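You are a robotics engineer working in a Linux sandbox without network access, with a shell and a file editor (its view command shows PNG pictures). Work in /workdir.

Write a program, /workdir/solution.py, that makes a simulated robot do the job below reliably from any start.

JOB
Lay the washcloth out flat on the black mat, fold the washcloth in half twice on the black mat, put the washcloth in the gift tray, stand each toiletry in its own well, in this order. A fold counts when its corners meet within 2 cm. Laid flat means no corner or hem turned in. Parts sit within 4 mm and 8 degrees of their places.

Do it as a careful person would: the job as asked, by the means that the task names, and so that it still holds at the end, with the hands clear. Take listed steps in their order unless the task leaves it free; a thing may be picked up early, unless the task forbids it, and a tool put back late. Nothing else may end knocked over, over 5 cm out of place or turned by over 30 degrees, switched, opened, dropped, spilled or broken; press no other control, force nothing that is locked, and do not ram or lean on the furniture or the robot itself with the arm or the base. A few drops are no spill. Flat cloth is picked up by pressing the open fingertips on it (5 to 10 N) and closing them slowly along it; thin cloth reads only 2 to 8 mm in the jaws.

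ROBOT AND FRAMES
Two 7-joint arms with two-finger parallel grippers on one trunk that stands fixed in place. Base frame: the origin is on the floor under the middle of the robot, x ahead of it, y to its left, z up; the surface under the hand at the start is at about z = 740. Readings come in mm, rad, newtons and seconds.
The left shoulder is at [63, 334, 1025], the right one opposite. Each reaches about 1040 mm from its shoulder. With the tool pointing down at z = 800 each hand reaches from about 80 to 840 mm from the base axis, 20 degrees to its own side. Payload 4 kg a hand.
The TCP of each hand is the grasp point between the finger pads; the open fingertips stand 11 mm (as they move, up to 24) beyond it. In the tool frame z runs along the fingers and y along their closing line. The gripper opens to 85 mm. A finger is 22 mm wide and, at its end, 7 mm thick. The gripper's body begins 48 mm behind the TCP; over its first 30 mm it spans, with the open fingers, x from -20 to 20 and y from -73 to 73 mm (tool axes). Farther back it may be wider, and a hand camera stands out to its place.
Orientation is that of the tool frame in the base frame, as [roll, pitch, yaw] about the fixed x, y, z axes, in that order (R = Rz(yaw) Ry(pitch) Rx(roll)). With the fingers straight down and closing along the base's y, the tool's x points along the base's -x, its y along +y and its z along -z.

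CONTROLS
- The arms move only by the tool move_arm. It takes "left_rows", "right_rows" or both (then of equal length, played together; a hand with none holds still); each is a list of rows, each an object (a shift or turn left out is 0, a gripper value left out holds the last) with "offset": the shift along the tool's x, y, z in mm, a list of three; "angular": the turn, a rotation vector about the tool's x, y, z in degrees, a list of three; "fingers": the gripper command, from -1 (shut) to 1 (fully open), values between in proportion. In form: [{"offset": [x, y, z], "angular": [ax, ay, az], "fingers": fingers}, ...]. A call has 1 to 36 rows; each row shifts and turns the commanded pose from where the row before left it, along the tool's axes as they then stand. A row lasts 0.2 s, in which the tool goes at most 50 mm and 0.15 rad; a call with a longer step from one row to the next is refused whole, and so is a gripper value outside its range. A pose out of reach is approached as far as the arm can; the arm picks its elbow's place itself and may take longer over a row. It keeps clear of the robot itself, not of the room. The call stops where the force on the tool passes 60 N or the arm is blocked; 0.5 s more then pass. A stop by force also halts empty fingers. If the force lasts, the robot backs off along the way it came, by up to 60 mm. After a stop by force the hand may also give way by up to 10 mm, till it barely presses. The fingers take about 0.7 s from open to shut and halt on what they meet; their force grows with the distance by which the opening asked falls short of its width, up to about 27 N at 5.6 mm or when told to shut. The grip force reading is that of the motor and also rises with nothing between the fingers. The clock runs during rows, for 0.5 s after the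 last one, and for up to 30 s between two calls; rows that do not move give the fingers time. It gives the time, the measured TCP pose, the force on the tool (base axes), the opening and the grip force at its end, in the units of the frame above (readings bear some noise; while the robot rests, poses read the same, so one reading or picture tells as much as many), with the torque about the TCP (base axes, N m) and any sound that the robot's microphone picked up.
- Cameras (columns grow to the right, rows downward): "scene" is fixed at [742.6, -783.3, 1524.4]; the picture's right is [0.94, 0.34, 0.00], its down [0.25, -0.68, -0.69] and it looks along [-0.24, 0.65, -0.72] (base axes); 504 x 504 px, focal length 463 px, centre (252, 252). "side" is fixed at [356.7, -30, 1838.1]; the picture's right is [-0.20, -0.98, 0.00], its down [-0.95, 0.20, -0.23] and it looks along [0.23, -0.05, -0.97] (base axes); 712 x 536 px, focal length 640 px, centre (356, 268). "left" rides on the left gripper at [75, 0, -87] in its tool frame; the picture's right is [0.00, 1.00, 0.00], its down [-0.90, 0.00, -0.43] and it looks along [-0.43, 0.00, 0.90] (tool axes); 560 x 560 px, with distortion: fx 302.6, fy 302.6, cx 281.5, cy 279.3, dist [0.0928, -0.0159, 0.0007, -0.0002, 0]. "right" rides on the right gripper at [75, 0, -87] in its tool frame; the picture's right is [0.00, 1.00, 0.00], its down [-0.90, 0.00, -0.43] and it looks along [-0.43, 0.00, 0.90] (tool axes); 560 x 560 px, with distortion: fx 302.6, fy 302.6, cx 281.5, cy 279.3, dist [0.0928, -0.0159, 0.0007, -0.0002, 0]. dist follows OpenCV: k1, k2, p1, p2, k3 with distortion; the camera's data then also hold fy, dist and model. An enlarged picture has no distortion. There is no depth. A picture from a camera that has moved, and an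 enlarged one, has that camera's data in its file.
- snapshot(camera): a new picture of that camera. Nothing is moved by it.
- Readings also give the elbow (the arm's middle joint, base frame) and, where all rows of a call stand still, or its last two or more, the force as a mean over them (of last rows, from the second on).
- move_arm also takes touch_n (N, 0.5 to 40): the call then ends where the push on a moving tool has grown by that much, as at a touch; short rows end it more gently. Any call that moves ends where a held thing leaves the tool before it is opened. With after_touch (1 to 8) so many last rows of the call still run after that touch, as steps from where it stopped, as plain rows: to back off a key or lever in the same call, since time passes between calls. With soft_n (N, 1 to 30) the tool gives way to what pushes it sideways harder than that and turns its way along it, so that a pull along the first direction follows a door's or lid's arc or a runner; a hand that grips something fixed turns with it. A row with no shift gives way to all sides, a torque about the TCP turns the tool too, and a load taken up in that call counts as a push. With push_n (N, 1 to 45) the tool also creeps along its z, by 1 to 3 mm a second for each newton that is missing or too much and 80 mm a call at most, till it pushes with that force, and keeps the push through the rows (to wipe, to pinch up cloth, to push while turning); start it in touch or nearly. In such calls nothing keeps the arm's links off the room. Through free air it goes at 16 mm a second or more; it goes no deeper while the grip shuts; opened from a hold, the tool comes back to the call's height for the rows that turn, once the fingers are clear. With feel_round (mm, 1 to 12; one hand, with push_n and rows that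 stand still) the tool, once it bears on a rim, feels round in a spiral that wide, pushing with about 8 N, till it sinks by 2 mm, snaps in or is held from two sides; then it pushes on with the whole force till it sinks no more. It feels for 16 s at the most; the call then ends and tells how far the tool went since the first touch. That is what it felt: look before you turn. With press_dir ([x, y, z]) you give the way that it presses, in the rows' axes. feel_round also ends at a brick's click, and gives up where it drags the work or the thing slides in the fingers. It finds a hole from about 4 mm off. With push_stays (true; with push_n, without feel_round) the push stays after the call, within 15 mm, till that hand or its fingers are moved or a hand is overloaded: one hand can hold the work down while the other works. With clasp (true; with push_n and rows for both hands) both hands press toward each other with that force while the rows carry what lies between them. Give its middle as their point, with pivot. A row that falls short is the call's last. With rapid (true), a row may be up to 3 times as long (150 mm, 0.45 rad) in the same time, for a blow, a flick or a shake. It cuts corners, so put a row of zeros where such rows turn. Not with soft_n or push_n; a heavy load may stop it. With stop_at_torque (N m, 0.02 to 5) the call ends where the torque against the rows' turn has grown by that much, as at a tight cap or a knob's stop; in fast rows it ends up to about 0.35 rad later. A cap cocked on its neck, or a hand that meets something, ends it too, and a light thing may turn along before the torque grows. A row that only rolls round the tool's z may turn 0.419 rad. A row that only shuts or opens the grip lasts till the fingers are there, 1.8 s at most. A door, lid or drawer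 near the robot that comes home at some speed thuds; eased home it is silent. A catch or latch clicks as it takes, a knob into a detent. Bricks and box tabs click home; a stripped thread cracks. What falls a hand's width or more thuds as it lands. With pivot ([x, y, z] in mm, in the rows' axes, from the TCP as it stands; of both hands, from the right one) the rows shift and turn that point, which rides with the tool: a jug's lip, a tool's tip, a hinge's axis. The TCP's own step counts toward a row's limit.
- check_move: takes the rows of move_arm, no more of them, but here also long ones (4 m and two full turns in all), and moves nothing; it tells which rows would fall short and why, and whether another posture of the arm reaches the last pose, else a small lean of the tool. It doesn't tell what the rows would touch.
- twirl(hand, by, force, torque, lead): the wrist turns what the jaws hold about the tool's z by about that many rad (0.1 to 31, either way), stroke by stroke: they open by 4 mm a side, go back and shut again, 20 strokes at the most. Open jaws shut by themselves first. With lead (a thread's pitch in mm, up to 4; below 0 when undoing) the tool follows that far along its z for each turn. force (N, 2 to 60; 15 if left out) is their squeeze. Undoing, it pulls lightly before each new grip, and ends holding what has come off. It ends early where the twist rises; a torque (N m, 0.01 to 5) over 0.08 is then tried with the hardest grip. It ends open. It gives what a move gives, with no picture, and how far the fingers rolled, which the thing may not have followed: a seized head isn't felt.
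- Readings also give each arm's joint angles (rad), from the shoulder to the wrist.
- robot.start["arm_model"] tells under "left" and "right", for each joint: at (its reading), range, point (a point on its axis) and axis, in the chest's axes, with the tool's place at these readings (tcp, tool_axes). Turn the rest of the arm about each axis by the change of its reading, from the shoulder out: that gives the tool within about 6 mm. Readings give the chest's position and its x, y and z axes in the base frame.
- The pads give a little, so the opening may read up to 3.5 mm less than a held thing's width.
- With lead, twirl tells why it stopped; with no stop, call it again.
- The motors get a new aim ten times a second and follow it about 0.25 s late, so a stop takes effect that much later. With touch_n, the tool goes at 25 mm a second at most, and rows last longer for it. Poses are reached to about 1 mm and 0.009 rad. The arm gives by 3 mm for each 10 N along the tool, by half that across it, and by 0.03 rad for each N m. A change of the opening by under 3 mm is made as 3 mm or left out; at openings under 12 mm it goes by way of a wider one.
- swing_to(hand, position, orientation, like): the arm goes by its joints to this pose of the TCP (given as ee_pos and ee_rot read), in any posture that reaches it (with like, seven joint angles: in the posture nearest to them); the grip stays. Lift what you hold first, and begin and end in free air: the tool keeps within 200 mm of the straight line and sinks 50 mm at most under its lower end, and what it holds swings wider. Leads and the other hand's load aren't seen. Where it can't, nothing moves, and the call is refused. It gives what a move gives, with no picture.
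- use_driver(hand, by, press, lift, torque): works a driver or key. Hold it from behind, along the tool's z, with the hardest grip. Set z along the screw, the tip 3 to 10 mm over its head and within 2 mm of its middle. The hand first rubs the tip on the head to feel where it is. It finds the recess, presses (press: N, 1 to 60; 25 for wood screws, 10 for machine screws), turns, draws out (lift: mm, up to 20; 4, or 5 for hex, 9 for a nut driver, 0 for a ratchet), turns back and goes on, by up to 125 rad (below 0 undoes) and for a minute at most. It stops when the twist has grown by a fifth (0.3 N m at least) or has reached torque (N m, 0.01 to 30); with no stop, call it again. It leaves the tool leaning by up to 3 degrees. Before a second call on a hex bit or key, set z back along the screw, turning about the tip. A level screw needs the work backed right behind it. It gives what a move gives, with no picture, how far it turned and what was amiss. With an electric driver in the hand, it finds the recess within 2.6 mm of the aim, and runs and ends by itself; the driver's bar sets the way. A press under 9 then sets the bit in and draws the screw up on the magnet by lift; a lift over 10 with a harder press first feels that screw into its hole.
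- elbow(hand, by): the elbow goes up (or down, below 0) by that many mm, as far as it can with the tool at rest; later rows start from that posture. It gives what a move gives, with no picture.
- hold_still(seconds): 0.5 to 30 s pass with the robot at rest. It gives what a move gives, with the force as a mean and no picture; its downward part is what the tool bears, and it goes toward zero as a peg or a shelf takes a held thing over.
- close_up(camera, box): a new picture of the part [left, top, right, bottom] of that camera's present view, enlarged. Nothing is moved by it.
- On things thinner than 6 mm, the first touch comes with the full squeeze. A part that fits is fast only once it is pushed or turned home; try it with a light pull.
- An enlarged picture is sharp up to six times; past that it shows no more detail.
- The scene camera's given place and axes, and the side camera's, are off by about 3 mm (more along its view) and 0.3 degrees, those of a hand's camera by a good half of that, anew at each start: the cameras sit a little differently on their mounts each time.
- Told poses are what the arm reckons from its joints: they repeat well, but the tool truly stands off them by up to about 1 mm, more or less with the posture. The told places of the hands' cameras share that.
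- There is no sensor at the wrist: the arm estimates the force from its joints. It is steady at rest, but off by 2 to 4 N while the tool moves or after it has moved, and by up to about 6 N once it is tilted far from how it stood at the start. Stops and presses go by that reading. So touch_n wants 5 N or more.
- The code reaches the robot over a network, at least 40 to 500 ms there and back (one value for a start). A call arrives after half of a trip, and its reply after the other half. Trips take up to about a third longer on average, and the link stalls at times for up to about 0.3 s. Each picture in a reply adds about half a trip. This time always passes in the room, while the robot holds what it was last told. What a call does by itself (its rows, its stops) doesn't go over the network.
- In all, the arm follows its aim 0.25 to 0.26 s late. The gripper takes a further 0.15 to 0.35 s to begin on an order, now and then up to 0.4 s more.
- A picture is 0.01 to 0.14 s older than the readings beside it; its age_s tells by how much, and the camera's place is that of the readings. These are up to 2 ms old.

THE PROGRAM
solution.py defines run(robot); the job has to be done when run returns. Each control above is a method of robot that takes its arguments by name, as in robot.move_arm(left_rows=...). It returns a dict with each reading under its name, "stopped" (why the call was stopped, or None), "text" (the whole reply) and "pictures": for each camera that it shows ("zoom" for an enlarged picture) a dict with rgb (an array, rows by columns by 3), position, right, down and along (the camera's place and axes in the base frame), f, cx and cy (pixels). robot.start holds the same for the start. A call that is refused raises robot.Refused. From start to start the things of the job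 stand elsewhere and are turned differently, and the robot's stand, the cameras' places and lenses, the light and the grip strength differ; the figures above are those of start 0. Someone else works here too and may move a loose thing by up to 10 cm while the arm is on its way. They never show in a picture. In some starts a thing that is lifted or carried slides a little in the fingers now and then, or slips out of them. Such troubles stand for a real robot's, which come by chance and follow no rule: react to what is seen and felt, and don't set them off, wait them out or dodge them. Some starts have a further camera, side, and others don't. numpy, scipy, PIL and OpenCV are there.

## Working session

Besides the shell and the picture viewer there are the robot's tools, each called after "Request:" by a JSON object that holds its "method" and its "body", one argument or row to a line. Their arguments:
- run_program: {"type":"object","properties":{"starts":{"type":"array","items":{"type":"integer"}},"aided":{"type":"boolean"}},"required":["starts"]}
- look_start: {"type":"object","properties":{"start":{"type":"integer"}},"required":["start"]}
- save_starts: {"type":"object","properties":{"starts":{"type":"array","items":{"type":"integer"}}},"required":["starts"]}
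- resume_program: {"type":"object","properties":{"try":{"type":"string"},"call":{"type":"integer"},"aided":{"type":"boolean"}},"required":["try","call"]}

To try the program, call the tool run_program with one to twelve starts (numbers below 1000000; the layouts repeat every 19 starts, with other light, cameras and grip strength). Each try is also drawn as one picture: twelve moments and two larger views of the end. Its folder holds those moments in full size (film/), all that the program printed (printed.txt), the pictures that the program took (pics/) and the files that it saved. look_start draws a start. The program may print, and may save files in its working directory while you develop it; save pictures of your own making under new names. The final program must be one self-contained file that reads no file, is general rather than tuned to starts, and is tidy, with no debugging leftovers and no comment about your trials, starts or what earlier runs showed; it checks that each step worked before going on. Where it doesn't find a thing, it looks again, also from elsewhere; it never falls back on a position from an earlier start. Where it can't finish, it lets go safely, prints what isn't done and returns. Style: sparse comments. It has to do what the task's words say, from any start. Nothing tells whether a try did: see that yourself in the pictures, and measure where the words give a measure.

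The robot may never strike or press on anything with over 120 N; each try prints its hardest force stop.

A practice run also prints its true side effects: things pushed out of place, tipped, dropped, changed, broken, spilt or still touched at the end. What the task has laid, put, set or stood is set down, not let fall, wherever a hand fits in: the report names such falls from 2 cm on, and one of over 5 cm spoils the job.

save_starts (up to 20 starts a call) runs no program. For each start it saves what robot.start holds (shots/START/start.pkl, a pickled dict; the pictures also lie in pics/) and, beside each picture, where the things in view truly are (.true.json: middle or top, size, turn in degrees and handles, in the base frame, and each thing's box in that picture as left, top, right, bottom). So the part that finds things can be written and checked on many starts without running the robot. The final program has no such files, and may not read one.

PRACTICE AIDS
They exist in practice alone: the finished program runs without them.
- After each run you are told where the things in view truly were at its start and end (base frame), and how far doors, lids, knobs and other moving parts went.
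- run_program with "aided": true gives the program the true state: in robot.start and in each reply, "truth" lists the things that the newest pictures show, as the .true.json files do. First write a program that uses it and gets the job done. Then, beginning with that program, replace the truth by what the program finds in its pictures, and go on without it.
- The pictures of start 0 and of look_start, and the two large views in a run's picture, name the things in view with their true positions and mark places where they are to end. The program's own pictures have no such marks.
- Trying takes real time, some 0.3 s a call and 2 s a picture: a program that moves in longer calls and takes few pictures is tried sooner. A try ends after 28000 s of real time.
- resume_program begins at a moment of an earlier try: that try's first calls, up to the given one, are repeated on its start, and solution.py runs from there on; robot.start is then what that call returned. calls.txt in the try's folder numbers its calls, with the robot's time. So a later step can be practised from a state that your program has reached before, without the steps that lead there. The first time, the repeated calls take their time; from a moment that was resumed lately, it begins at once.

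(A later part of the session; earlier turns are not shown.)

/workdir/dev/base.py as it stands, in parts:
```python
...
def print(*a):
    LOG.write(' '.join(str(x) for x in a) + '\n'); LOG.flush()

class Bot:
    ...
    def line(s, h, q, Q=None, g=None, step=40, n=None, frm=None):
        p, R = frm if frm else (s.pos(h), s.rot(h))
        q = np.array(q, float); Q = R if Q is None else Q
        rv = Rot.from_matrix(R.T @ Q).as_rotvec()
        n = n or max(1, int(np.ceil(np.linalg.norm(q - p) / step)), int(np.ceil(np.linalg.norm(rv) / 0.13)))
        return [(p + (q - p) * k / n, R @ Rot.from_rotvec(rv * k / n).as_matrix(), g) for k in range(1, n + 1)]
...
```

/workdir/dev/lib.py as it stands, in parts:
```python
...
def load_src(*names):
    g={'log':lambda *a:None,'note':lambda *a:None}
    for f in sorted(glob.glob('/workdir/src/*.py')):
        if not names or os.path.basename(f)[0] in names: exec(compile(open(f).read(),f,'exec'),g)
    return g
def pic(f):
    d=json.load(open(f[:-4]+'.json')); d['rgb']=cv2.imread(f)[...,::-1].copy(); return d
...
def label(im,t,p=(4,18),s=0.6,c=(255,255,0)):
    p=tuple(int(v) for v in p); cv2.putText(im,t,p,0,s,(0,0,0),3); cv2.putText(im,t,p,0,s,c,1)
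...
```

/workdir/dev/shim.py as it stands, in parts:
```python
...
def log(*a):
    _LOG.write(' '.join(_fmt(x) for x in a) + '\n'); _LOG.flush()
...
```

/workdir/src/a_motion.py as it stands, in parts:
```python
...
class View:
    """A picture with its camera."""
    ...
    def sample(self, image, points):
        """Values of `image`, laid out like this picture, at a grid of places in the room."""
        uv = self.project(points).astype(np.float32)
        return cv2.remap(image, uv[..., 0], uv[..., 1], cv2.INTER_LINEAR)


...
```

```bash
cd /workdir && cat src/e_cloth.py
```

```text
# ---------------------------------------------------------------- handling the cloth

JAWS = 55.0
BITE = 49.0
INSET = BITE / np.sqrt(2)
SPAN = CLOTH - 46
SAFE_Z = TABLE + 170


class Pinch:
    """A hold on the cloth. The inner finger lands on `spot`, and `way` leads from the outer finger to it."""

    def __init__(self, hand, spot, way, sign, jaws=JAWS, layers=1):
        self.hand, self.way, self.sign, self.jaws, self.layers = hand, way, sign, jaws, layers
        self.step = P.get('steps', (0, 2, 8, 0, 20))[layers]
        self.spot = at(spot, MAT_TOP + self.step + 1)
        leans = {deg: lean(self.tool(way), toward(way + 90), deg) for deg in range(-36, 37, 4)}
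        eases = {}
        for deg, self.R in leans.items():
            eases[deg] = min(0.1, ease(hand, *self.above(0)), ease(hand, *self.above(90, jaws))) - abs(deg) / 300
        best = max(eases, key=eases.get)
        self.R, self.ease = leans[best], eases[best]
        self.spot += toward(way + 90) * np.clip(best / 2.5, -7, 7)

    def tool(self, way):
        return down(way + 90 * self.sign)

    def twist(self):
        """Roughly how far the wrist's last joint is from the middle of its range."""
        return wrap(heading(self.R[:, 0]) - heading(self.spot - shoulder(self.hand)))

    def above(self, height, opening=None):
        """The pose, raised by `height`, with the inner fingertip on the cloth and the outer one on the mat."""
        opening = 6.0 * self.layers if opening is None else opening
        R = lean(self.R, toward(self.way), min(P.get('maxtilt', 20), 57 * self.step / (opening + 7)))
        back = self.sign * R[:, 1] * opening / 2 if self.layers else 0
        return tcp(self.spot + UP * height - back, R, opening), R

    def closing(self):
        openings = np.arange(self.jaws - 4, max(14, 5 * self.layers), -4)
        poses = [(*self.above(0, w), w) for w in openings] + [(*self.above(0, openings[-1] - 8), 0)] * 3
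        return rows_of(self.above(0, self.jaws), poses)

    def pose(self, tip, way, slope=0.0, slope_way=0.0):
        return within_reach(self.hand, tip, lean(self.tool(way), toward(slope_way), slope))


class Cloth:
    """Lays the washcloth flat, folds it and puts it in the tray."""

    def __init__(self, rig):
        self.rig = rig
        self.mat = self.yaw = None

    def spot(self, centre, x, y, z=0.0):
        return at(centre, CLOTH_TOP + z) + toward(self.yaw) * x + toward(self.yaw + 90) * y

    def local(self, v):
        return turn(UP, -self.yaw) @ v

    def berth(self):
        """Where on the mat the flat cloth is easiest to reach."""
        return self.spot(self.mat, np.clip(self.local(vec(550, 0, 0) - self.mat)[0], -5, 12), -12)

    def parked(self, hand):
        y = max(self.mat[1] + 300, 420) if hand == 'left' else self.mat[1] - 380
        p = vec(470, y, TABLE + 230)
        yaw = max(range(-180, 180, 15), key=lambda a: min(0.1, ease(hand, p, down(a)))
                  - abs(self.rig.roll_to(hand, p, down(a))) / 50)
        return p, down(yaw)

    def find_mat(self):
        rig = self.rig
        rig.rise(HANDS, SAFE_Z)
        for x, y in ((510, 160), (450, 300), (600, 0), (450, -150)):
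            self.mat = vec(x, y, MAT_TOP)
            for _ in range(3):
                rig.travel({'left': rig.vantage('left', self.mat, self.mat + vec(-40, 0, 560)),
                            'right': self.parked('right')}, OPEN)
                box = mat_box(rig.snap('left'))
                log('MAT', box)  # DEV
                if box is None or box[1].min() < 150:
                    break
                self.mat, sides, self.yaw = box
                if np.abs(np.sort(sides) - MAT).max() < 14:
                    return
        raise Trouble('the mat was not found')

    def view(self, hand, target=None, half=215.0):
        rig = self.rig
        target = self.mat if target is None else target
        goals = {hand: rig.vantage(hand, target, target + UP * (2.05 * half + 30), self.yaw + vec(0, 90, -90, 180))}
        if rig.width(OTHER[hand]) > 20:
            goals[OTHER[hand]] = self.parked(OTHER[hand])
        rig.rise(goals, SAFE_Z)
        rig.travel(goals, OPEN)
        return rig.zoom(hand, square(target, half, self.yaw))

    def corners(self, hand, first, target, half=215.0):
        """Takes a second picture beside the first, to tell corners lying on the mat from folds."""
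        p, R = self.rig.pose(hand)
        poses = []
        for angle in (0, 180, 90 * SIDE[hand]):
            swing = turn(toward(angle + 90), 14)
            poses.append((target + swing @ (p - target), swing @ R))
        self.rig.travel({hand: max(poses, key=lambda pose: min(0.1, ease(hand, *pose)) - pose[0][0] / 1e4)})
        found = lying_corners([first, self.rig.zoom(hand, square(target, half, self.yaw))], CLOTH_TOP)
        log_corners(self.rig, found)  # DEV
        return found

    def holds(self, hand):
        return self.rig.width(hand) > 1.0

    def pinch(self, pinches, outline):
        """Presses the open fingertips down and sweeps the outer one up to the inner one."""
        rig = self.rig
        hands = [g.hand for g in pinches]
        if not rig.travel({g.hand: g.above(90, g.jaws) for g in pinches}, pinches[0].jaws):
            raise Trouble('the cloth is out of reach')
        for g in pinches:
            outer = g.spot - toward(g.way) * g.jaws * (0.9 if g.layers else 0.4)
            rim = outline[np.linalg.norm((outline - outer)[:, :2], axis=1) < 20]
            now = cloth_outline(rig.zoom(g.hand, square(outer, 60, g.way)), outline[0, 2])
            if now is None or any(np.linalg.norm(now - p, axis=1).min() > 15 for p in rim[::5]):
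                raise Trouble('the cloth is no longer where it was seen')
        rig.move({g.hand: [g.above(8, g.jaws)] for g in pinches}, 25)
        for _ in range(3):
            rig.call('move_arm', **{hand + '_rows': [{}] * 4 for hand in hands}, push_n=7)
            if all(rig.force(hand)[2] > 3 for hand in hands):
                break
        rig.call('move_arm', **{g.hand + '_rows': g.closing() for g in pinches}, push_n=7)
        rig.move({g.hand: [g.above(16)] for g in pinches}, 8)
        if not all(map(self.holds, hands)):
            raise Trouble('the fingers missed the cloth')

    def carry(self, paths, step=22.0):
        """Moves the holding hands through their poses, and checks that the cloth came along."""
        self.rig.move(paths, step)
        if not all(map(self.holds, paths)):
            raise Trouble('the cloth slipped out of the fingers')
        if any(norm(self.rig.pose(hand)[0] - path[-1][0]) > 20 for hand, path in paths.items()):
            raise Trouble('the arm could not carry the cloth there')

    def release(self, ways, opening=30.0, away=60.0):
        """Opens the hands and draws each out of the cloth in its given direction."""
        rig = self.rig
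        rig.fingers(ways, opening)
        paths = {}
        for hand, way in ways.items():
            p, R = rig.pose(hand)
            tip = p + tip_length(0) * R[:, 2] + toward(way) * away
            paths[hand] = [within_reach(hand, tip + UP * z, R) for z in (2, 90)]
        rig.move(paths, 15)

    def let_down(self):
        """Lays whatever is held on the mat and lets go."""
        rig = self.rig
        shut = [hand for hand in HANDS if rig.width(hand) < 20]
        paths = {}
        for hand in filter(self.holds, shut):
            p, R = rig.pose(hand)
            x, y = np.clip(self.local(p - self.mat)[:2], -MAT / 2 + 40, MAT / 2 - 40)
            if p[2] > TABLE + 70:
                paths[hand] = [within_reach(hand, self.spot(self.mat, x, y, z), R) for z in (p[2] - TABLE - 24, 25)]
        if paths:
            rig.move(paths, 15)
        if shut:
            rig.fingers(shut, JAWS)
        rig.rise(HANDS, SAFE_Z)

    def edge_pose(self, g, hang_way, centre, x, z, swing, slope):
        """One hand's pose in holding an edge stretched across the mat; `swing` goes from -1 (far) to 1 (near)."""
        side = SIDE[g.hand]
        tip = self.spot(centre, x, side * SPAN / 2, z)
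        return g.pose(tip, hang_way + 45 * side * swing, slope, self.yaw - side * (90 - 45 * swing))

    def pair(self, options, across):
        """Chooses a pinch for each hand, and its `way` once the edge hangs across the mat."""
        best = []
        for pinches in itertools.product(*options):
            body = np.sign(sum(wrap(g.way - heading(across)) for g in pinches if len(options[HANDS.index(g.hand)]) > 1))
            way = self.yaw + 90 + 90 * body
            eases = [min(0.15, ease(g.hand, *self.edge_pose(g, way, self.berth(), x, z, swing, 0)))
                     for g in pinches for x, z, swing in ((120, 200, 0), (-105, 0, 1))]
            turns = [g.twist() + wrap(way - g.way) for g in pinches]
            room = gap(*(g.above(0, g.jaws) for g in pinches))
            score = (sum(g.ease for g in pinches) + min(eases) + min(0, room - 25) / 30
                     - sum(max(0, abs(t) - 130) for t in turns) / 30
                     - sum(abs(self.rig.roll_to(g.hand, *g.above(0))) for g in pinches) / 100)
            best.append((score, pinches, way, room))
        score, pinches, way, room = max(best, key=lambda choice: choice[0])
        log('PAIR', score, [g.sign for g in pinches], way, room)  # DEV
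        if room < 0:
            raise Trouble('there is no room for both hands')
        return pinches, way

    def options(self, hand, corner):
        return [Pinch(hand, corner.point + corner.inward * BITE, heading(corner.inward), sign) for sign in (1, -1)]

    def spread(self, pinches, way):
        """Lifts the cloth by two neighbouring corners and trails it onto the mat, toward the robot."""
        rig, berth = self.rig, self.berth()
        tips = [rig.pose(g.hand)[0] + tip_length(0) * rig.pose(g.hand)[1][:, 2] for g in pinches]
        centre, across = (tips[0] + tips[1]) / 2, tips[0] - tips[1]
        length, half = CLOTH - INSET, CLOTH / 2 - INSET
        top = self.spot(berth, 60, 0, length + 45)
        paths = {}
        for g in pinches:
            side, path = SIDE[g.hand], []
            for s, rise in ((0, 0.5), (0.25, 0.8), (0.5, 1), (0.75, 1)):
                angle = heading(across) + s * wrap(self.yaw + 90 - heading(across))
                reach = min(half, norm(across) / 2 * (1 - rise) + half * rise)
                tip = at(centre + (top - centre) * s, CLOTH_TOP + (length + 45) * rise) + toward(angle) * side * reach
                path.append(g.pose(tip, g.way + s * wrap(way - g.way), 35 * s, angle + 90 + 90 * side))
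            for x, z, swing, slope in ((60, length + 45, 0, 35), (CLOTH / 2 + 35, length + 20, 0, 35),
                                       (CLOTH / 2 + 10, length - 25, 0, 35), (20, 115, 0.4, 35),
                                       (-half + 28, 22, 1, 35), (-half, 10, 1, 35)):
                path.append(self.edge_pose(g, way, berth, x, z, swing, slope))
            paths[g.hand] = path
        self.carry({hand: path[:6] for hand, path in paths.items()}, 30)
        show(rig, 'scene', berth + vec(100, 0, 130), 200)  # DEV
        self.carry({hand: path[6:] for hand, path in paths.items()})
        self.release({hand: self.yaw + 135 * SIDE[hand] for hand in HANDS})

    def neighbour(self, g):
        """A corner lying at the far end of an edge that runs straight from the holding hand."""
        hand = OTHER[g.hand]
        p, R = self.rig.pose(g.hand)
        held = at(p + tip_length(0) * R[:, 2], CLOTH_TOP)
        target = held + toward(g.way) * 210
        view = self.view(hand, target, 170)
        found = [c for c in self.corners(hand, view, target, 170)
                 if 195 < norm(c.point - held) < CLOTH and c.score > 30 and max(c.lengths) > 150
                 and c.sides[np.argmax(c.lengths)] @ unit(held - c.point) > 0.9]
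        return (found[0] if found else None), cloth_outline(view, CLOTH_TOP)

    def open_out(self, view, outline, attempt):
        corners = self.corners('left', view, self.mat)
        pairs = edge_pairs(outline, corners)
        if pairs:
            best = max(pairs, key=lambda pair: pair[0] + 20 * abs(unit(pair[2].point - pair[1].point)[1] + 0.2))
            a, b = sorted(best[1:], key=lambda c: -c.point[1])
            pinches, way = self.pair([self.options('left', a), self.options('right', b)], a.point - b.point)
            self.pinch(pinches, outline)
            return self.spread(pinches, way)
        g = max(self.options('right', corners[0]), key=lambda g: g.ease - abs(g.twist()) / 3000)
        self.rig.travel({'left': self.parked('left')})
        self.pinch([g], outline)
        self.carry({'right': [g.above(60), g.pose(g.spot - toward(g.way) * 135 + UP * 70, g.way)]})
        g.spot = g.spot - toward(g.way) * 135
        corner, outline = self.neighbour(g)
        if corner is None:
            raise Trouble('no second corner came out')
        pinches, way = self.pair([self.options('left', corner), [g]], corner.point - self.rig.pose('right')[0])
        self.pinch(pinches[:1], outline)
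        self.spread(pinches, way)

    def lay_flat(self):
        """Returns the outline and the corners of the flat cloth."""
        for attempt in range(4):
            view = self.view('left')
            outline = cloth_outline(view, CLOTH_TOP)
            corners = flat_corners(outline)
            if corners:
                return outline, corners
            try:
                self.open_out(view, outline, attempt)
            except Trouble as trouble:
                log('TROUBLE', trouble)  # DEV
                self.let_down()
        raise Trouble('the washcloth is not laid flat')

    def first_fold(self, outline, corners):
        """Takes the two far corners over to the near ones."""
        centre, sides, yaw = box_round(outline)
        ahead, left = toward(yaw), toward(yaw + 90)
        far = corners[0], corners[3]
        near = (corners[1].point + corners[2].point) / 2
        if P['fold'] == 'bis':
            options, full = [self.options(h, c) for h, c in zip(HANDS, far)], 1
        else:
            options, full = [[Pinch(h, c.point - ahead * BITE - left * SIDE[h] * 25, yaw + 180, sign) for sign in (1, -1)]
                             for h, c in zip(HANDS, far)], 0
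        pinches, _ = self.pair(options, left)
        self.pinch(pinches, outline)
        paths = {}
        for g in pinches:
            side = SIDE[g.hand]
            start = g.spot
            end = start + ahead * ((near - start) @ ahead + P['inset'])
            wider = left * side * (SPAN / 2 - abs((start - centre) @ left) if full else 3)
            paths[g.hand] = [
                g.pose(start + (end - start) * s + UP * z + wider * min(1, 3 * s), yaw + 180 + 45 * side * swing * full,
                       slope * (1 if full else swing), yaw - full * side * (90 - 45 * swing))
                for s, z, swing, slope in ((0.12, 42, -0.7, 12), (0.3, 72, -0.3, 25), (0.5, 85, 0, 35), (0.7, 74, 0.3, 35),
                                           (0.88, 48, 0.7, 35), (1, 16, 1, 35))]
        self.carry(paths, 15)
        show(self.rig, 'scene', self.mat + vec(-60, 0, 30), 170)  # DEV
        self.release({hand: yaw + 180 - 45 * SIDE[hand] * full for hand in HANDS})

    def second_fold(self, outline):
        """Takes the right end of the doubled cloth over to its left end."""
        centre, sides, yaw = box_round(outline)
        left = toward(yaw + 90)
        bite = P['jaws2'] - 7
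        spot = centre - left * (sides[1] / 2 - bite) + toward(yaw) * P['x2']
        g = max((Pinch('left', spot, yaw + 90, sign, P['jaws2'], 2) for sign in (1, -1)), key=lambda g: g.ease - abs(g.twist()) / 3000)
        self.pinch([g], outline)
        span = left * (sides[1] - 2 * bite + P['over2'])
        path = [g.pose(g.spot + span * s + UP * z, yaw + 90, slope, yaw - 90)
                for s, z, slope in ((0.12, 38, -20), (0.3, 62, -10), (0.5, 74, 0), (0.7, 68, 15), (0.88, 48, 28), (1, 22, 35))]
        self.carry({'left': path[:2]}, 15)
        show(self.rig, 'scene', centre + vec(0, 0, 30), 130)  # DEV
        self.carry({'left': path[2:]}, 15)
        show(self.rig, 'scene', centre + vec(0, 60, 30), 110)  # DEV
        self.release({'left': yaw + 90}, 40, 75)
```

```bash
cd /workdir/dev && for f in shim.py mk.sh e8.py e9.py c.sh lib.py tile.py; do echo "=== $f"; cat $f; done
```

```text
=== shim.py

import time as _time
_LOG = open('log.txt', 'w'); _T0 = _time.time(); _N = [0]; VERBOSE = [1]
np.set_printoptions(precision=1, suppress=True, linewidth=200)
def _fmt(x):
    if isinstance(x, (float, np.floating)): return '%.2f' % x
    if isinstance(x, np.ndarray): return str(np.round(x.astype(float), 1).tolist())
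    if isinstance(x, (list, tuple)): return '(' + ', '.join(_fmt(v) for v in x) + ')'
    return str(x)
def log(*a):
    _LOG.write(' '.join(_fmt(x) for x in a) + '\n'); _LOG.flush()
_PREV = {}
def truth(rig, name, key='centre'):
    for t in rig.state.get('truth') or []:
        if t['name'] == name and key in t: return t
def note(rig, name, rep):
    _N[0] += 1
    s = '#%d %s' % (_N[0], name[:5])
    if 't' in rep:
        s += ' t=%.1f r=%d' % (rep['t'], _time.time() - _T0)
        for h in HANDS:
            cur = np.array(rep[h + '_ee_pos'] + [rep[h + '_width'], rep[h + '_gripper_force'] / 3, rep[h + '_joint angles'][6] * 30])
            if h not in _PREV or np.abs(cur - _PREV[h]).max() > 0.7:
                s += ' | %s %s F%s w%.1f g%.0f' % (h[0].upper(), rep[h + '_ee_pos'], rep[h + '_force'], rep[h + '_width'], rep[h + '_gripper_force'])
                if VERBOSE[0] > 1: s += ' q%s' % np.round(rep[h + '_joint angles'], 1).tolist()
            _PREV[h] = cur
        t = truth(rig, 'washcloth')
        if t:
            c = np.array(t['own_corners']).astype(int)
            if 'c' not in _PREV or np.abs(c - _PREV['c']).max() > 1:
                s += ' | C ' + ' '.join(','.join(map(str, v)) for v in c) + ' o%.2f top%d' % (t['lies_open'], t['top_z']); _PREV['c'] = c
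    log(s.replace(', ', ','))
    for l in rep['text'].split('\n'):
        if not l.startswith(('t:', 'left_', 'right_', 'chest', 'taken')) and 'joints allow' not in l and 'of its own' not in l:
            log('   >>', l.split('; the commanded')[0][:220])
def show(rig, cam, Pt, r):
    if not SHOW[0]: return
    if cam not in _PREV:
        try: _PREV[cam] = View(rig.robot.start['pictures'][cam]) if cam in rig.robot.start['pictures'] else rig.snap(cam)
        except Exception: return
    view = _PREV[cam]; uv = view.project(Pt + r * np.vstack([np.eye(3), -np.eye(3)]))
    half = min((uv.max(0) - uv.min(0)).max() / 2, view.size.min() / 2)
    mid = np.clip((uv.max(0) + uv.min(0)) / 2, half, view.size - half)
    v = rig.call('close_up', camera=cam, box=[int(round(v)) for v in (*(mid - half), *(mid + half))])['pictures']['zoom']
    cv2.imwrite('show_%03d.jpg' % _N[0], v['rgb'][..., ::-1])
SHOW = [1]
def corners(rig): return np.array(truth(rig, 'washcloth')['own_corners'], float)
P = {}
def log_corners(rig, cs):
    C = corners(rig) if truth(rig, 'washcloth') else np.zeros((1, 3))
    for c in cs:
        k = np.argmin(np.linalg.norm((C - c.point)[:, :2], axis=1))
        log('CORNER', c.point[:2], 'true', k, 'err', int(norm((C[k] - c.point)[:2])), 'score', int(c.score), 'h', int(c.height), 'ang', int(c.angle), 'rad', c.radius, 'len', *c.lengths)
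KEYS = {(533, 50): 0, (576, 190): 1, (500, 269): 2, (501, 239): 3, (543, 120): 4, (518, 142): 5, (517, 175): 6, (492, 203): 7, (484, 289): 8, (415, 148): 9, (477, 183): 10, (546, 161): 11, (496, 231): 12, (527, 84): 13, (628, 76): 14, (514, 306): 15, (538, 110): 16, (471, 199): 17, (534, 263): 18}
def layout(rig):
    m = np.array(truth(rig, 'washcloth')['centre'][:2])
    return KEYS[min(KEYS, key=lambda k: norm(m - k))]
def result(rig, tag, view=None):
    t = truth(rig, 'washcloth')
    if view is not None: cv2.imwrite('view_%s.jpg' % tag, view.rgb[..., ::-1])
    if not t: return
    C = corners(rig); D = np.linalg.norm((C[:, None] - C)[..., :2], axis=2); D3 = np.linalg.norm(C[:, None] - C, axis=2)
    s = ''
    if tag.startswith('f1'):
        for i in np.argsort(-C[:, 1])[[0, 3]]:
            j = np.argsort(D[i])[1]; a, b = (i, j) if C[i, 2] > C[j, 2] else (j, i); s += ' %d-%d%s' % (a, b, (C[a] - C[b]).astype(int).tolist())
    else:
        o = np.argsort(C[:, 2]); s = 'maxxy %d max3 %d ' % (D.max(), D3.max()) + str((C[o] - C[o[0]]).astype(int)[1:].tolist())
    log('RESULT', tag, '#%d' % _N[0], s.replace(', ', ','), 'open', t['lies_open'], 'top', int(t['top_z']), t['centre'], '' if view is None else box_round(cloth_outline(view, 752)))
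=== mk.sh
cd /workdir; cat src/[a-y]*.py dev/shim.py $1 > solution.py; python3 -m py_compile solution.py; date
=== e8.py
def run(robot):
    rig = Rig(robot); L = layout(rig); cl = Cloth(rig)
    T = np.array(truth(rig, 'gift tray')['centre'])
    k = [7, 10, 11, 12, 13, 16, 17, 18].index(L)
    P.update((dict(fold='bis', inset=36), dict(fold='perp', inset=46))[k % 2])
    P.update(jaws2=(60, 75)[k // 2 % 2], x2=(-10, -25)[k // 4], over2=5)
    log('PARAM', str(P))
    try:
        cl.find_mat()
        outline, cs = cl.lay_flat(); log('RESULT flat #%d' % _N[0], truth(rig, 'washcloth')['lies_open'], box_round(outline)[0] - cl.mat, box_round(outline)[2])
        cl.first_fold(outline, cs)
        view = cl.view('left'); result(rig, 'f1', view)
        cl.second_fold(cloth_outline(view, 752))
        view = cl.view('left'); result(rig, 'f2', view)
    except Trouble as t:
        log('TROUBLE', t); cl.let_down()
    rig.travel({'left': cl.parked('left')})
    for tg, eye in ((T + vec(-50, -150, 0), vec(-30, 0, 440)), (T + vec(170, -150, 0), vec(-60, 0, 440)), (T + vec(94, 0, 18), vec(-40, 0, 200))):
        rig.travel({'right': rig.vantage('right', tg, tg + eye, (0,))}, 85); rig.snap('right')
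    log('TRUTH', str([t for t in rig.state['truth']]))
=== e9.py
def run(robot):
    rig = Rig(robot); cl = Cloth(rig); cl.mat = vec(501, 230, 742); cl.yaw = 0.0
    G = cl.mat + vec(-65, -320, 4)
    view = cl.view('left'); result(rig, 'f2', view)
    outline = cloth_outline(view, 756); centre, sides, yaw = box_round(outline)
    hand = 'right'
    if MODE in ('spine1', 'ends', 'spine2', 'free'):
        way = yaw + {'spine1': 180, 'ends': -90, 'spine2': 90, 'free': 0}[MODE]
        depth = sides[0 if MODE in ('spine1', 'free') else 1]; jaws = 80
        arm = depth / 2 - (jaws - 5); length = depth - jaws + 5; layers = 4
        opts = [Pinch(hand, centre - toward(way) * arm, way, s, jaws, 4) for s in (1, -1)]; rel = 0
    else:
        way = yaw + {'c4': -45, 'cs': -135, 'cc': 135}[MODE]
        tipc = outline[np.argmin(outline @ toward(way))]; spot = tipc + toward(way) * 24
        arm = (centre - spot) @ toward(way); length = arm + 100
        opts = [Pinch(hand, spot, way + 90, s, 85, 0) for s in (1, -1)]; rel = 90
    g = max(opts, key=lambda g: g.ease - abs(g.twist()) / 3000); log('EASE', g.ease)
    rig.travel({'left': cl.parked('left')})
    try:
        cl.pinch([g], outline); show(rig, 'scene', centre + UP * 20, 110)
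        u = toward(way)
        cl.carry({hand: [g.pose(g.spot + u * length * a + UP * (length * b + c), way + rel, 15, way) for a, b, c in ((0.1, 0.5, 0), (0.3, 0.9, 0), (0.4, 1, 50))]}, 15)
        show(rig, 'scene', centre + UP * 80, 110); result(rig, 'air')
        way2 = way - yaw; u = toward(way2); end = at(G - u * arm, g.spot[2] + 4)
        cl.carry({hand: [g.pose(end + u * length * a + UP * (length * b + c), way2 + rel, 15, way2) for a, b, c in ((0.4, 1, 50), (0.4, 0.9, 0))]}, 15)
        show(rig, 'scene', G + UP * 50, 130)
        cl.carry({hand: [g.pose(end + u * length * a + UP * (length * b + c), way2 + rel, 20, way2) for a, b, c in ((0.2, 0.5, 0), (0, 0, 8))]}, 12)
        show(rig, 'scene', G + UP * 20, 130)
        rig.fingers([hand], 60); rig.rise([hand], SAFE_Z)
    except Trouble as t:
        log('TROUBLE', t); cl.let_down(); G = centre
    rig.travel({hand: rig.vantage(hand, G, G + vec(-60, 60, 300))}, 85)
    result(rig, 'in', rig.zoom(hand, square(G, 120)))
    log('GOAL', G)
=== c.sh
# c.sh log from to : compact view
sed -n "/^#$2 /,/^#$3 /p" $1 | grep -v -E "^#[0-9]+ (close|snaps)" | sed 's/ F\[[^]]*\]//g; s/ move_ t=[0-9.]* r=[0-9]*//; s/\([0-9]\)\.[0-9]\([],]\)/\1\2/g' | cut -c1-${4:-190}
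=== lib.py
import json,glob,sys,os
import numpy as np,cv2
def load_src(*names):
    g={'log':lambda *a:None,'note':lambda *a:None}
    for f in sorted(glob.glob('/workdir/src/*.py')):
        if not names or os.path.basename(f)[0] in names: exec(compile(open(f).read(),f,'exec'),g)
    return g
def pic(f):
    d=json.load(open(f[:-4]+'.json')); d['rgb']=cv2.imread(f)[...,::-1].copy(); return d
def montage(ims,cols,sz,out='/workdir/dev/v.png'):
    o=[]
    for im in ims:
        k=sz/max(im.shape[:2]); im=cv2.resize(im,None,fx=k,fy=k,interpolation=cv2.INTER_AREA if k<1 else cv2.INTER_CUBIC)
        if im.ndim==2: im=np.dstack([im]*3)
        c=np.zeros((sz,sz,3),np.uint8); c[:im.shape[0],:im.shape[1]]=im[:sz,:sz]; o.append(c)
    while len(o)%cols: o.append(np.zeros((sz,sz,3),np.uint8))
    cv2.imwrite(out,np.vstack([np.hstack(o[i:i+cols]) for i in range(0,len(o),cols)])[...,::-1])
def label(im,t,p=(4,18),s=0.6,c=(255,255,0)):
    p=tuple(int(v) for v in p); cv2.putText(im,t,p,0,s,(0,0,0),3); cv2.putText(im,t,p,0,s,c,1)
def ip(p): return tuple(int(round(v)) for v in p)
=== tile.py
import sys,cv2,numpy as np,glob,os
# tile.py out cols size files...
out,cols,sz=sys.argv[1],int(sys.argv[2]),int(sys.argv[3])
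ims=[]
for f in sys.argv[4:]:
    im=cv2.imread(f); k=sz/max(im.shape[:2]); im=cv2.resize(im,None,fx=k,fy=k,interpolation=cv2.INTER_AREA if k<1 else cv2.INTER_CUBIC)
    c=np.zeros((sz,sz,3),np.uint8); c[:im.shape[0],:im.shape[1]]=im[:sz,:sz]
    p=f.split('/'); lab=(p[1].split('_start')[-1]+':' if p[0]=='runs' else '')+os.path.basename(f)[:-4]
    cv2.putText(c,lab,(3,14),0,0.5,(0,0,0),3); cv2.putText(c,lab,(3,14),0,0.5,(0,255,255),1); ims.append(c)
while len(ims)%cols: ims.append(np.zeros((sz,sz,3),np.uint8))
cv2.imwrite(out,np.vstack([np.hstack(ims[i:i+cols]) for i in range(0,len(ims),cols)]))
```

```bash
cd /workdir && F=""; for r in 008_start0 008_start9 009_start4 010_start16; do F="$F $(ls runs/$r/pics/*_right.png | tail -3)"; done; python3 dev/tile.py dev/v.png 3 560 $(echo $F | cut -d' ' -f1-6); tail -1 runs/008_start0/log.txt | cut -c1-5000
```

```text
TRUTH [{'name': 'washcloth', 'centre': [549.0, 55.0, 746.0], 'corners': [[402.0, -56.0, 759.0], [667.0, -91.0, 745.0], [686.0, 185.0, 745.0], [419.0, 185.0, 753.0]], 'top_z': 762.0, 'own_corners': [[419.0, 185.0, 753.0], [402.0, -56.0, 759.0], [667.0, -91.0, 745.0], [686.0, 185.0, 745.0]], 'lies_open': 0.93}, {'name': 'black mat', 'top': [551.0, 80.0, 742.0], 'size': [380.0, 360.0], 'yaw': -90.0}, {'name': 'gift tray', 'top': [486.0, -240.0, 746.0], 'size': [194.0, 176.0], 'yaw': -90.0}, {'name': 'toner bottle', 'centre': [477.0, -466.0, 785.0], 'size': [32.0, 32.0, 90.0], 'yaw': 88.0, 'tilt': 0, 'foot_top_z': [740.0, 830.0]}, {'name': 'cream jar', 'centre': [679.0, -408.0, 760.0], 'size': [42.0, 42.0, 40.0], 'yaw': 4.0, 'tilt': 0, 'foot_top_z': [740.0, 780.0]}, {'name': 'soap carton', 'centre': [774.0, -454.0, 765.0], 'size': [24.0, 48.0, 50.0], 'yaw': -64.0, 'tilt': 0, 'foot_top_z': [740.0, 790.0]}, {'name':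 'serum bottle', 'centre': [480.0, -380.0, 778.0], 'size': [25.0, 25.0, 76.0], 'yaw': -102.0, 'tilt': 0, 'foot_top_z': [740.0, 816.0]}, {'name': 'balm stick', 'centre': [390.0, -376.0, 771.0], 'size': [18.0, 18.0, 62.0], 'yaw': -16.0, 'tilt': 0, 'foot_top_z': [740.0, 802.0]}, {'name': 'gift tray', 'centre': [526.0, -240.0, 758.0], 'size': [210.0, 270.0, 36.0], 'yaw': -90.0, 'tilt': 0, 'foot_top_z': [740.0, 776.0]}, {'name': 'purple colour pan', 'centre': [496.0, -570.0, 744.0], 'size': [28.0, 28.0, 8.0], 'yaw': -103.0, 'tilt': 0, 'foot_top_z': [740.0, 748.0]}, {'name': 'gold grid', 'centre': [646.0, -555.0, 744.0], 'size': [122.0, 122.0, 8.0], 'yaw': -87.0, 'tilt': 0, 'foot_top_z': [740.0, 748.0]}, {'name': 'leaflet', 'centre': [898.0, -168.0, 873.0], 'size': [420.0, 193.0, 265.0], 'yaw': -88.0, 'tilt': 0, 'foot_top_z': [740.0, 1005.0]}, {'name': 'pink colour pan', 'centre': [416.0, -570.0, 744.0], 'size': [28.0, 28.0, 8.0], 'yaw': -96.0, 'tilt': 0, 'foot_top_z': [740.0, 748.0]}, {'name': 'cream colour pan', 'centre': [536.0, -635.0, 744.0], 'size': [28.0, 28.0, 8.0], 'yaw': -81.0, 'tilt': 0, 'foot_top_z': [740.0, 748.0]}, {'name': 'blue colour pan', 'centre': [476.0, -635.0, 744.0], 'size': [28.0, 28.0, 8.0], 'yaw': -103.0, 'tilt': 0, 'foot_top_z': [740.0, 748.0]}, {'name': 'brown colour pan', 'centre': [416.0, -635.0, 744.0], 'size': [28.0, 28.0, 8.0], 'yaw': -93.0, 'tilt': 0, 'foot_top_z': [740.0, 748.0]}]
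```

View /workdir/dev/v.png

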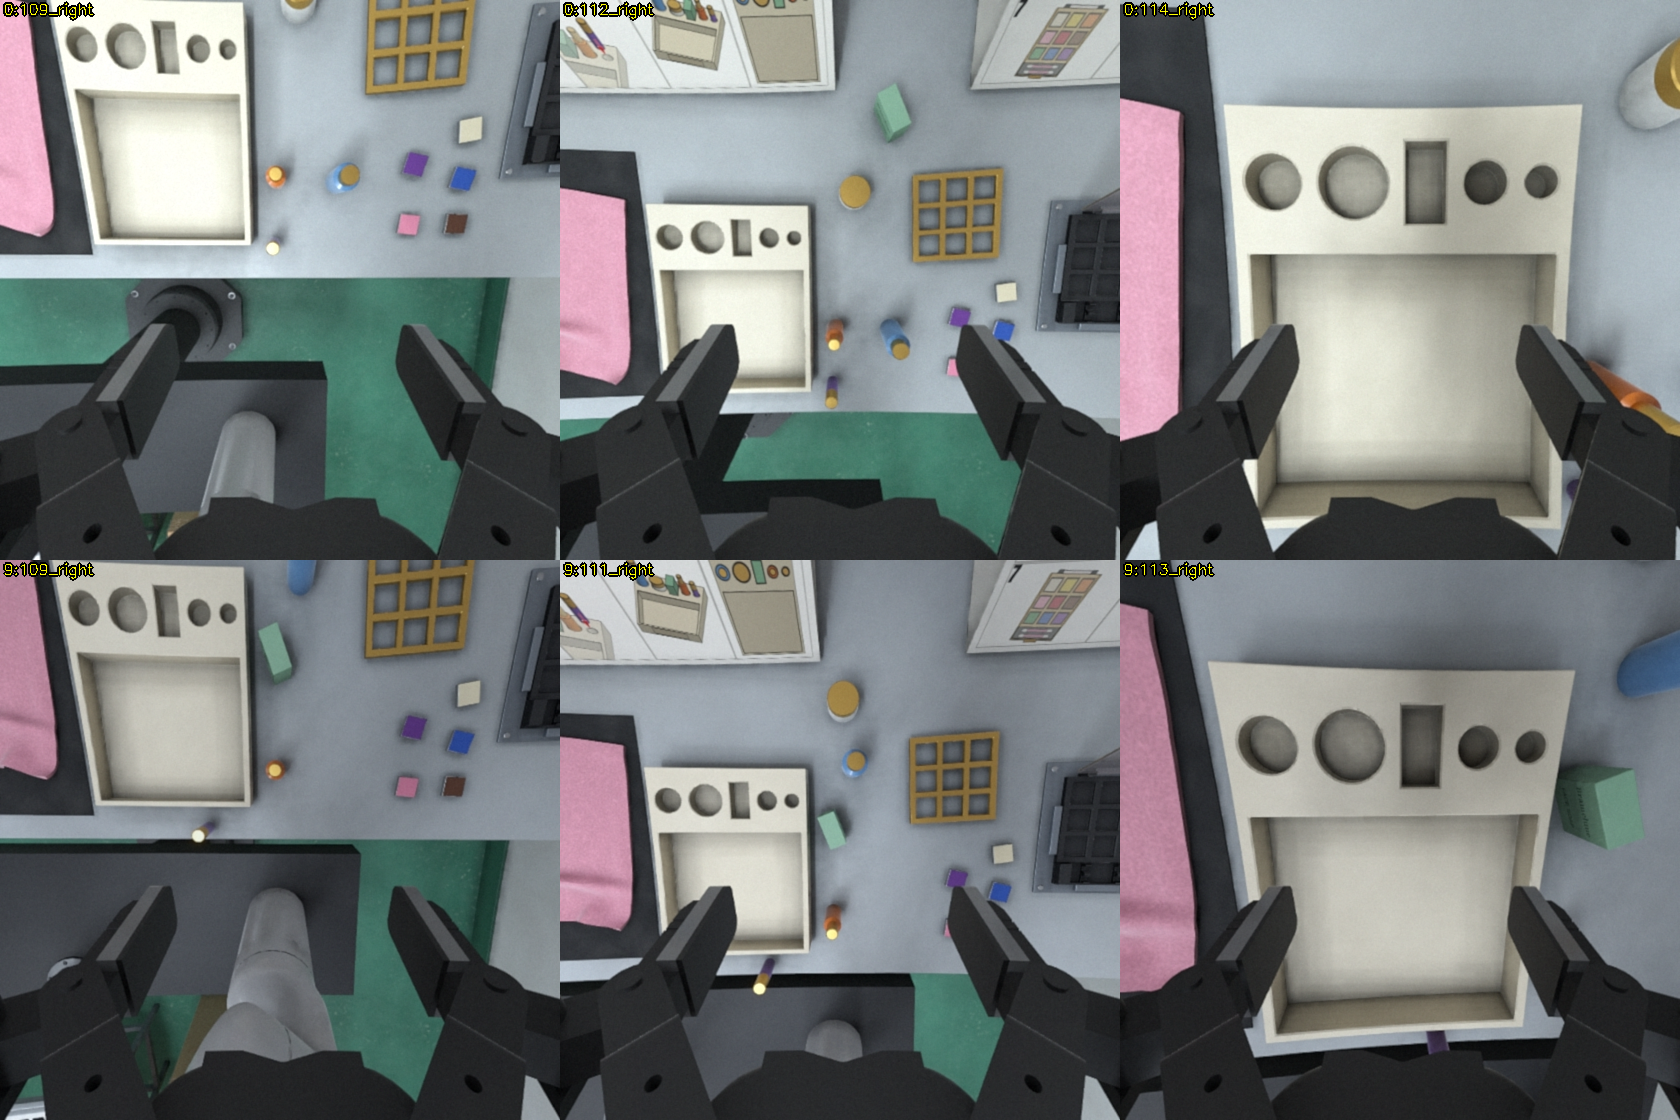

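View /workdir/start0/pics/000_side.png

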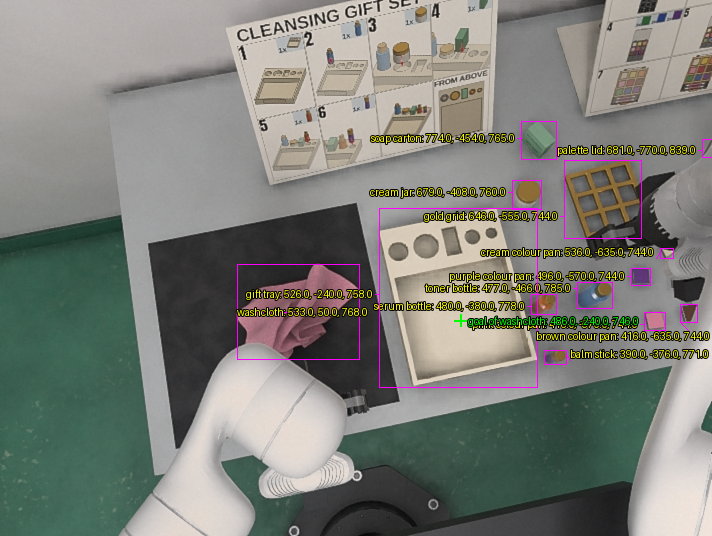

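```bash
cd /workdir && cat >> dev/lib.py <<'EOF'
def surveys():
    out=[]
    for d in sorted(glob.glob('/workdir/runs/00[89]_start*')+glob.glob('/workdir/runs/010_start*')):
        try: l=open(d+'/log.txt').read().strip().split('\n')[-1]
        except Exception: continue
        if l.startswith('TRUTH'):
            T={t['name']:t for t in eval(l[6:]) if 'centre' in t}
            out.append((int(d.split('start')[-1]),sorted(glob.glob(d+'/pics/*_right.png'))[-3:],T))
    return sorted(out,key=lambda o:o[0])
EOF
cat > dev/t_tray0.py <<'EOF'
import sys; sys.path.insert(0,'/workdir/dev')
from lib import *
g=load_src('a','b'); globals().update({k:v for k,v in g.items() if not k.startswith('__')})
acc=[];ims=[]
for s,fs,T in surveys():
    c=np.array(T['gift tray']['centre']); v=View(pic(fs[2]))
    xs=np.arange(150,30,-0.2); ys=np.arange(120,-120,-0.2)
    G=np.stack(np.broadcast_arrays(xs[:,None]+c[0],ys[None]+c[1],776.),-1)
    im=v.sample(v.rgb,G); acc.append(im.astype(float)); print(s,T['gift tray']['yaw'],v.origin-c, [ (n[:4],(np.array(T[n]['centre'])-c)[:2].astype(int).tolist()) for n in ('toner bottle','cream jar','soap carton','serum bottle','balm stick') if n in T])
    ims.append(im)
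m=np.mean(acc,0).astype(np.uint8)
out=np.vstack([m,ims[0]])
for k in (0,600):
  for x in range(40,150,10): cv2.line(out,(0,k+(150-x)*5),(15,k+(150-x)*5),(255,0,0)); label(out,str(x),(16,k+(150-x)*5+4),0.4)
  for y in range(-110,120,10): cv2.line(out,((120-y)*5,k),((120-y)*5,k+15),(255,0,0)); label(out,str(y),((120-y)*5-10,k+28),0.4)
cv2.imwrite('/workdir/dev/v.png',out[...,::-1])
EOF
python3 dev/t_tray0.py
```

```text
0 -90.0 [ 53.2  -0.6 215.2] [('tone', [-49, -226]), ('crea', [153, -168]), ('soap', [248, -214]), ('seru', [-46, -140]), ('balm', [-136, -136])]
1 -90.0 [ 52.9  -2.3 218. ] [('tone', [41, -162]), ('crea', [-63, -168]), ('soap', [149, -153]), ('seru', [3, -260]), ('balm', [-169, -99])]
2 -90.0 [ 40.5  31.6 237.2] [('tone', [-129, -238]), ('crea', [-72, -170]), ('soap', [266, -56]), ('seru', [16, -259]), ('balm', [-16, -211])]
3 -90.0 [ 56.    0.3 218.9] [('tone', [224, -89]), ('crea', [-83, -202]), ('soap', [245, -178]), ('seru', [107, -179]), ('balm', [-15, -219])]
4 -90.0 [ 56.    0.5 219.1] [('tone', [116, -177]), ('crea', [6, -148]), ('soap', [236, -131]), ('seru', [11, -229]), ('balm', [-74, -226])]
5 -90.0 [ 53.7  -2.  217.9] [('tone', [209, -90]), ('crea', [37, -160]), ('soap', [138, -153]), ('seru', [-56, -144]), ('balm', [82, -218])]
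6 -90.0 [ 54.6   1.9 218.1] [('tone', [55, -153]), ('crea', [-136, -236]), ('soap', [-10, -226]), ('seru', [205, -104]), ('balm', [210, -226])]
7 -90.0 [ 88.9  21.6 216.8] [('tone', [-144, -172]), ('crea', [-80, -160]), ('soap', [244, -227]), ('seru', [22, -148]), ('balm', [66, -212])]
8 -90.0 [ 52.1  -0.5 217.8] [('tone', [41, -178]), ('crea', [-22, -152]), ('soap', [106, -192]), ('seru', [-100, -142]), ('balm', [-168, -60])]
9 -90.0 [ 92.3  12.4 218.1] [('tone', [140, -171]), ('crea', [221, -156]), ('soap', [52, -141]), ('seru', [-85, -140]), ('balm', [-171, -37])]
10 -90.0 [ 88.9  18.7 217.4] [('tone', [193, -68]), ('crea', [92, -178]), ('soap', [-59, -180]), ('seru', [13, -198]), ('balm', [-16, -265])]
11 -90.0 [ 53.   -2.6 218.6] [('tone', [142, -210]), ('crea', [11, -270]), ('soap', [269, -172]), ('seru', [-19, -162]), ('balm', [53, -188])]
12 -90.0 [5.690e+01 2.000e-01 2.168e+02] [('tone', [178, -144]), ('crea', [-134, -255]), ('soap', [-111, -188]), ('seru', [7, -256]), ('balm', [228, -187])]
13 -89.0 [ 93.6  10.8 217.6] [('tone', [193, -149]), ('crea', [-121, -139]), ('soap', [9, -154]), ('seru', [-132, -218]), ('balm', [140, -156])]
14 -90.0 [ 53.1  -2.6 217. ] [('tone', [188, -147]), ('crea', [-95, -146]), ('soap', [-19, -243]), ('seru', [56, -157]), ('balm', [-96, -233])]
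15 -90.0 [5.580e+01 1.000e-01 2.226e+02] [('tone', [85, -199]), ('crea', [-78, -161]), ('soap', [-2, -162]), ('seru', [314, -84]), ('balm', [-109, -238])]
16 -90.0 [ 88.7   9.6 217.6] [('tone', [245, -70]), ('crea', [-31, -211]), ('soap', [-140, -228]), ('seru', [-132, -138]), ('balm', [-31, -134])]
17 -90.0 [ 91.6  15.6 218.1] [('tone', [185, -84]), ('crea', [229, -214]), ('soap', [-115, -253]), ('seru', [158, -192]), ('balm', [-103, -161])]
18 -90.0 [5.540e+01 1.000e-01 2.183e+02] [('tone', [260, -144]), ('crea', [289, -221]), ('soap', [110, -191]), ('seru', [11, -264]), ('balm', [-132, -210])]
```

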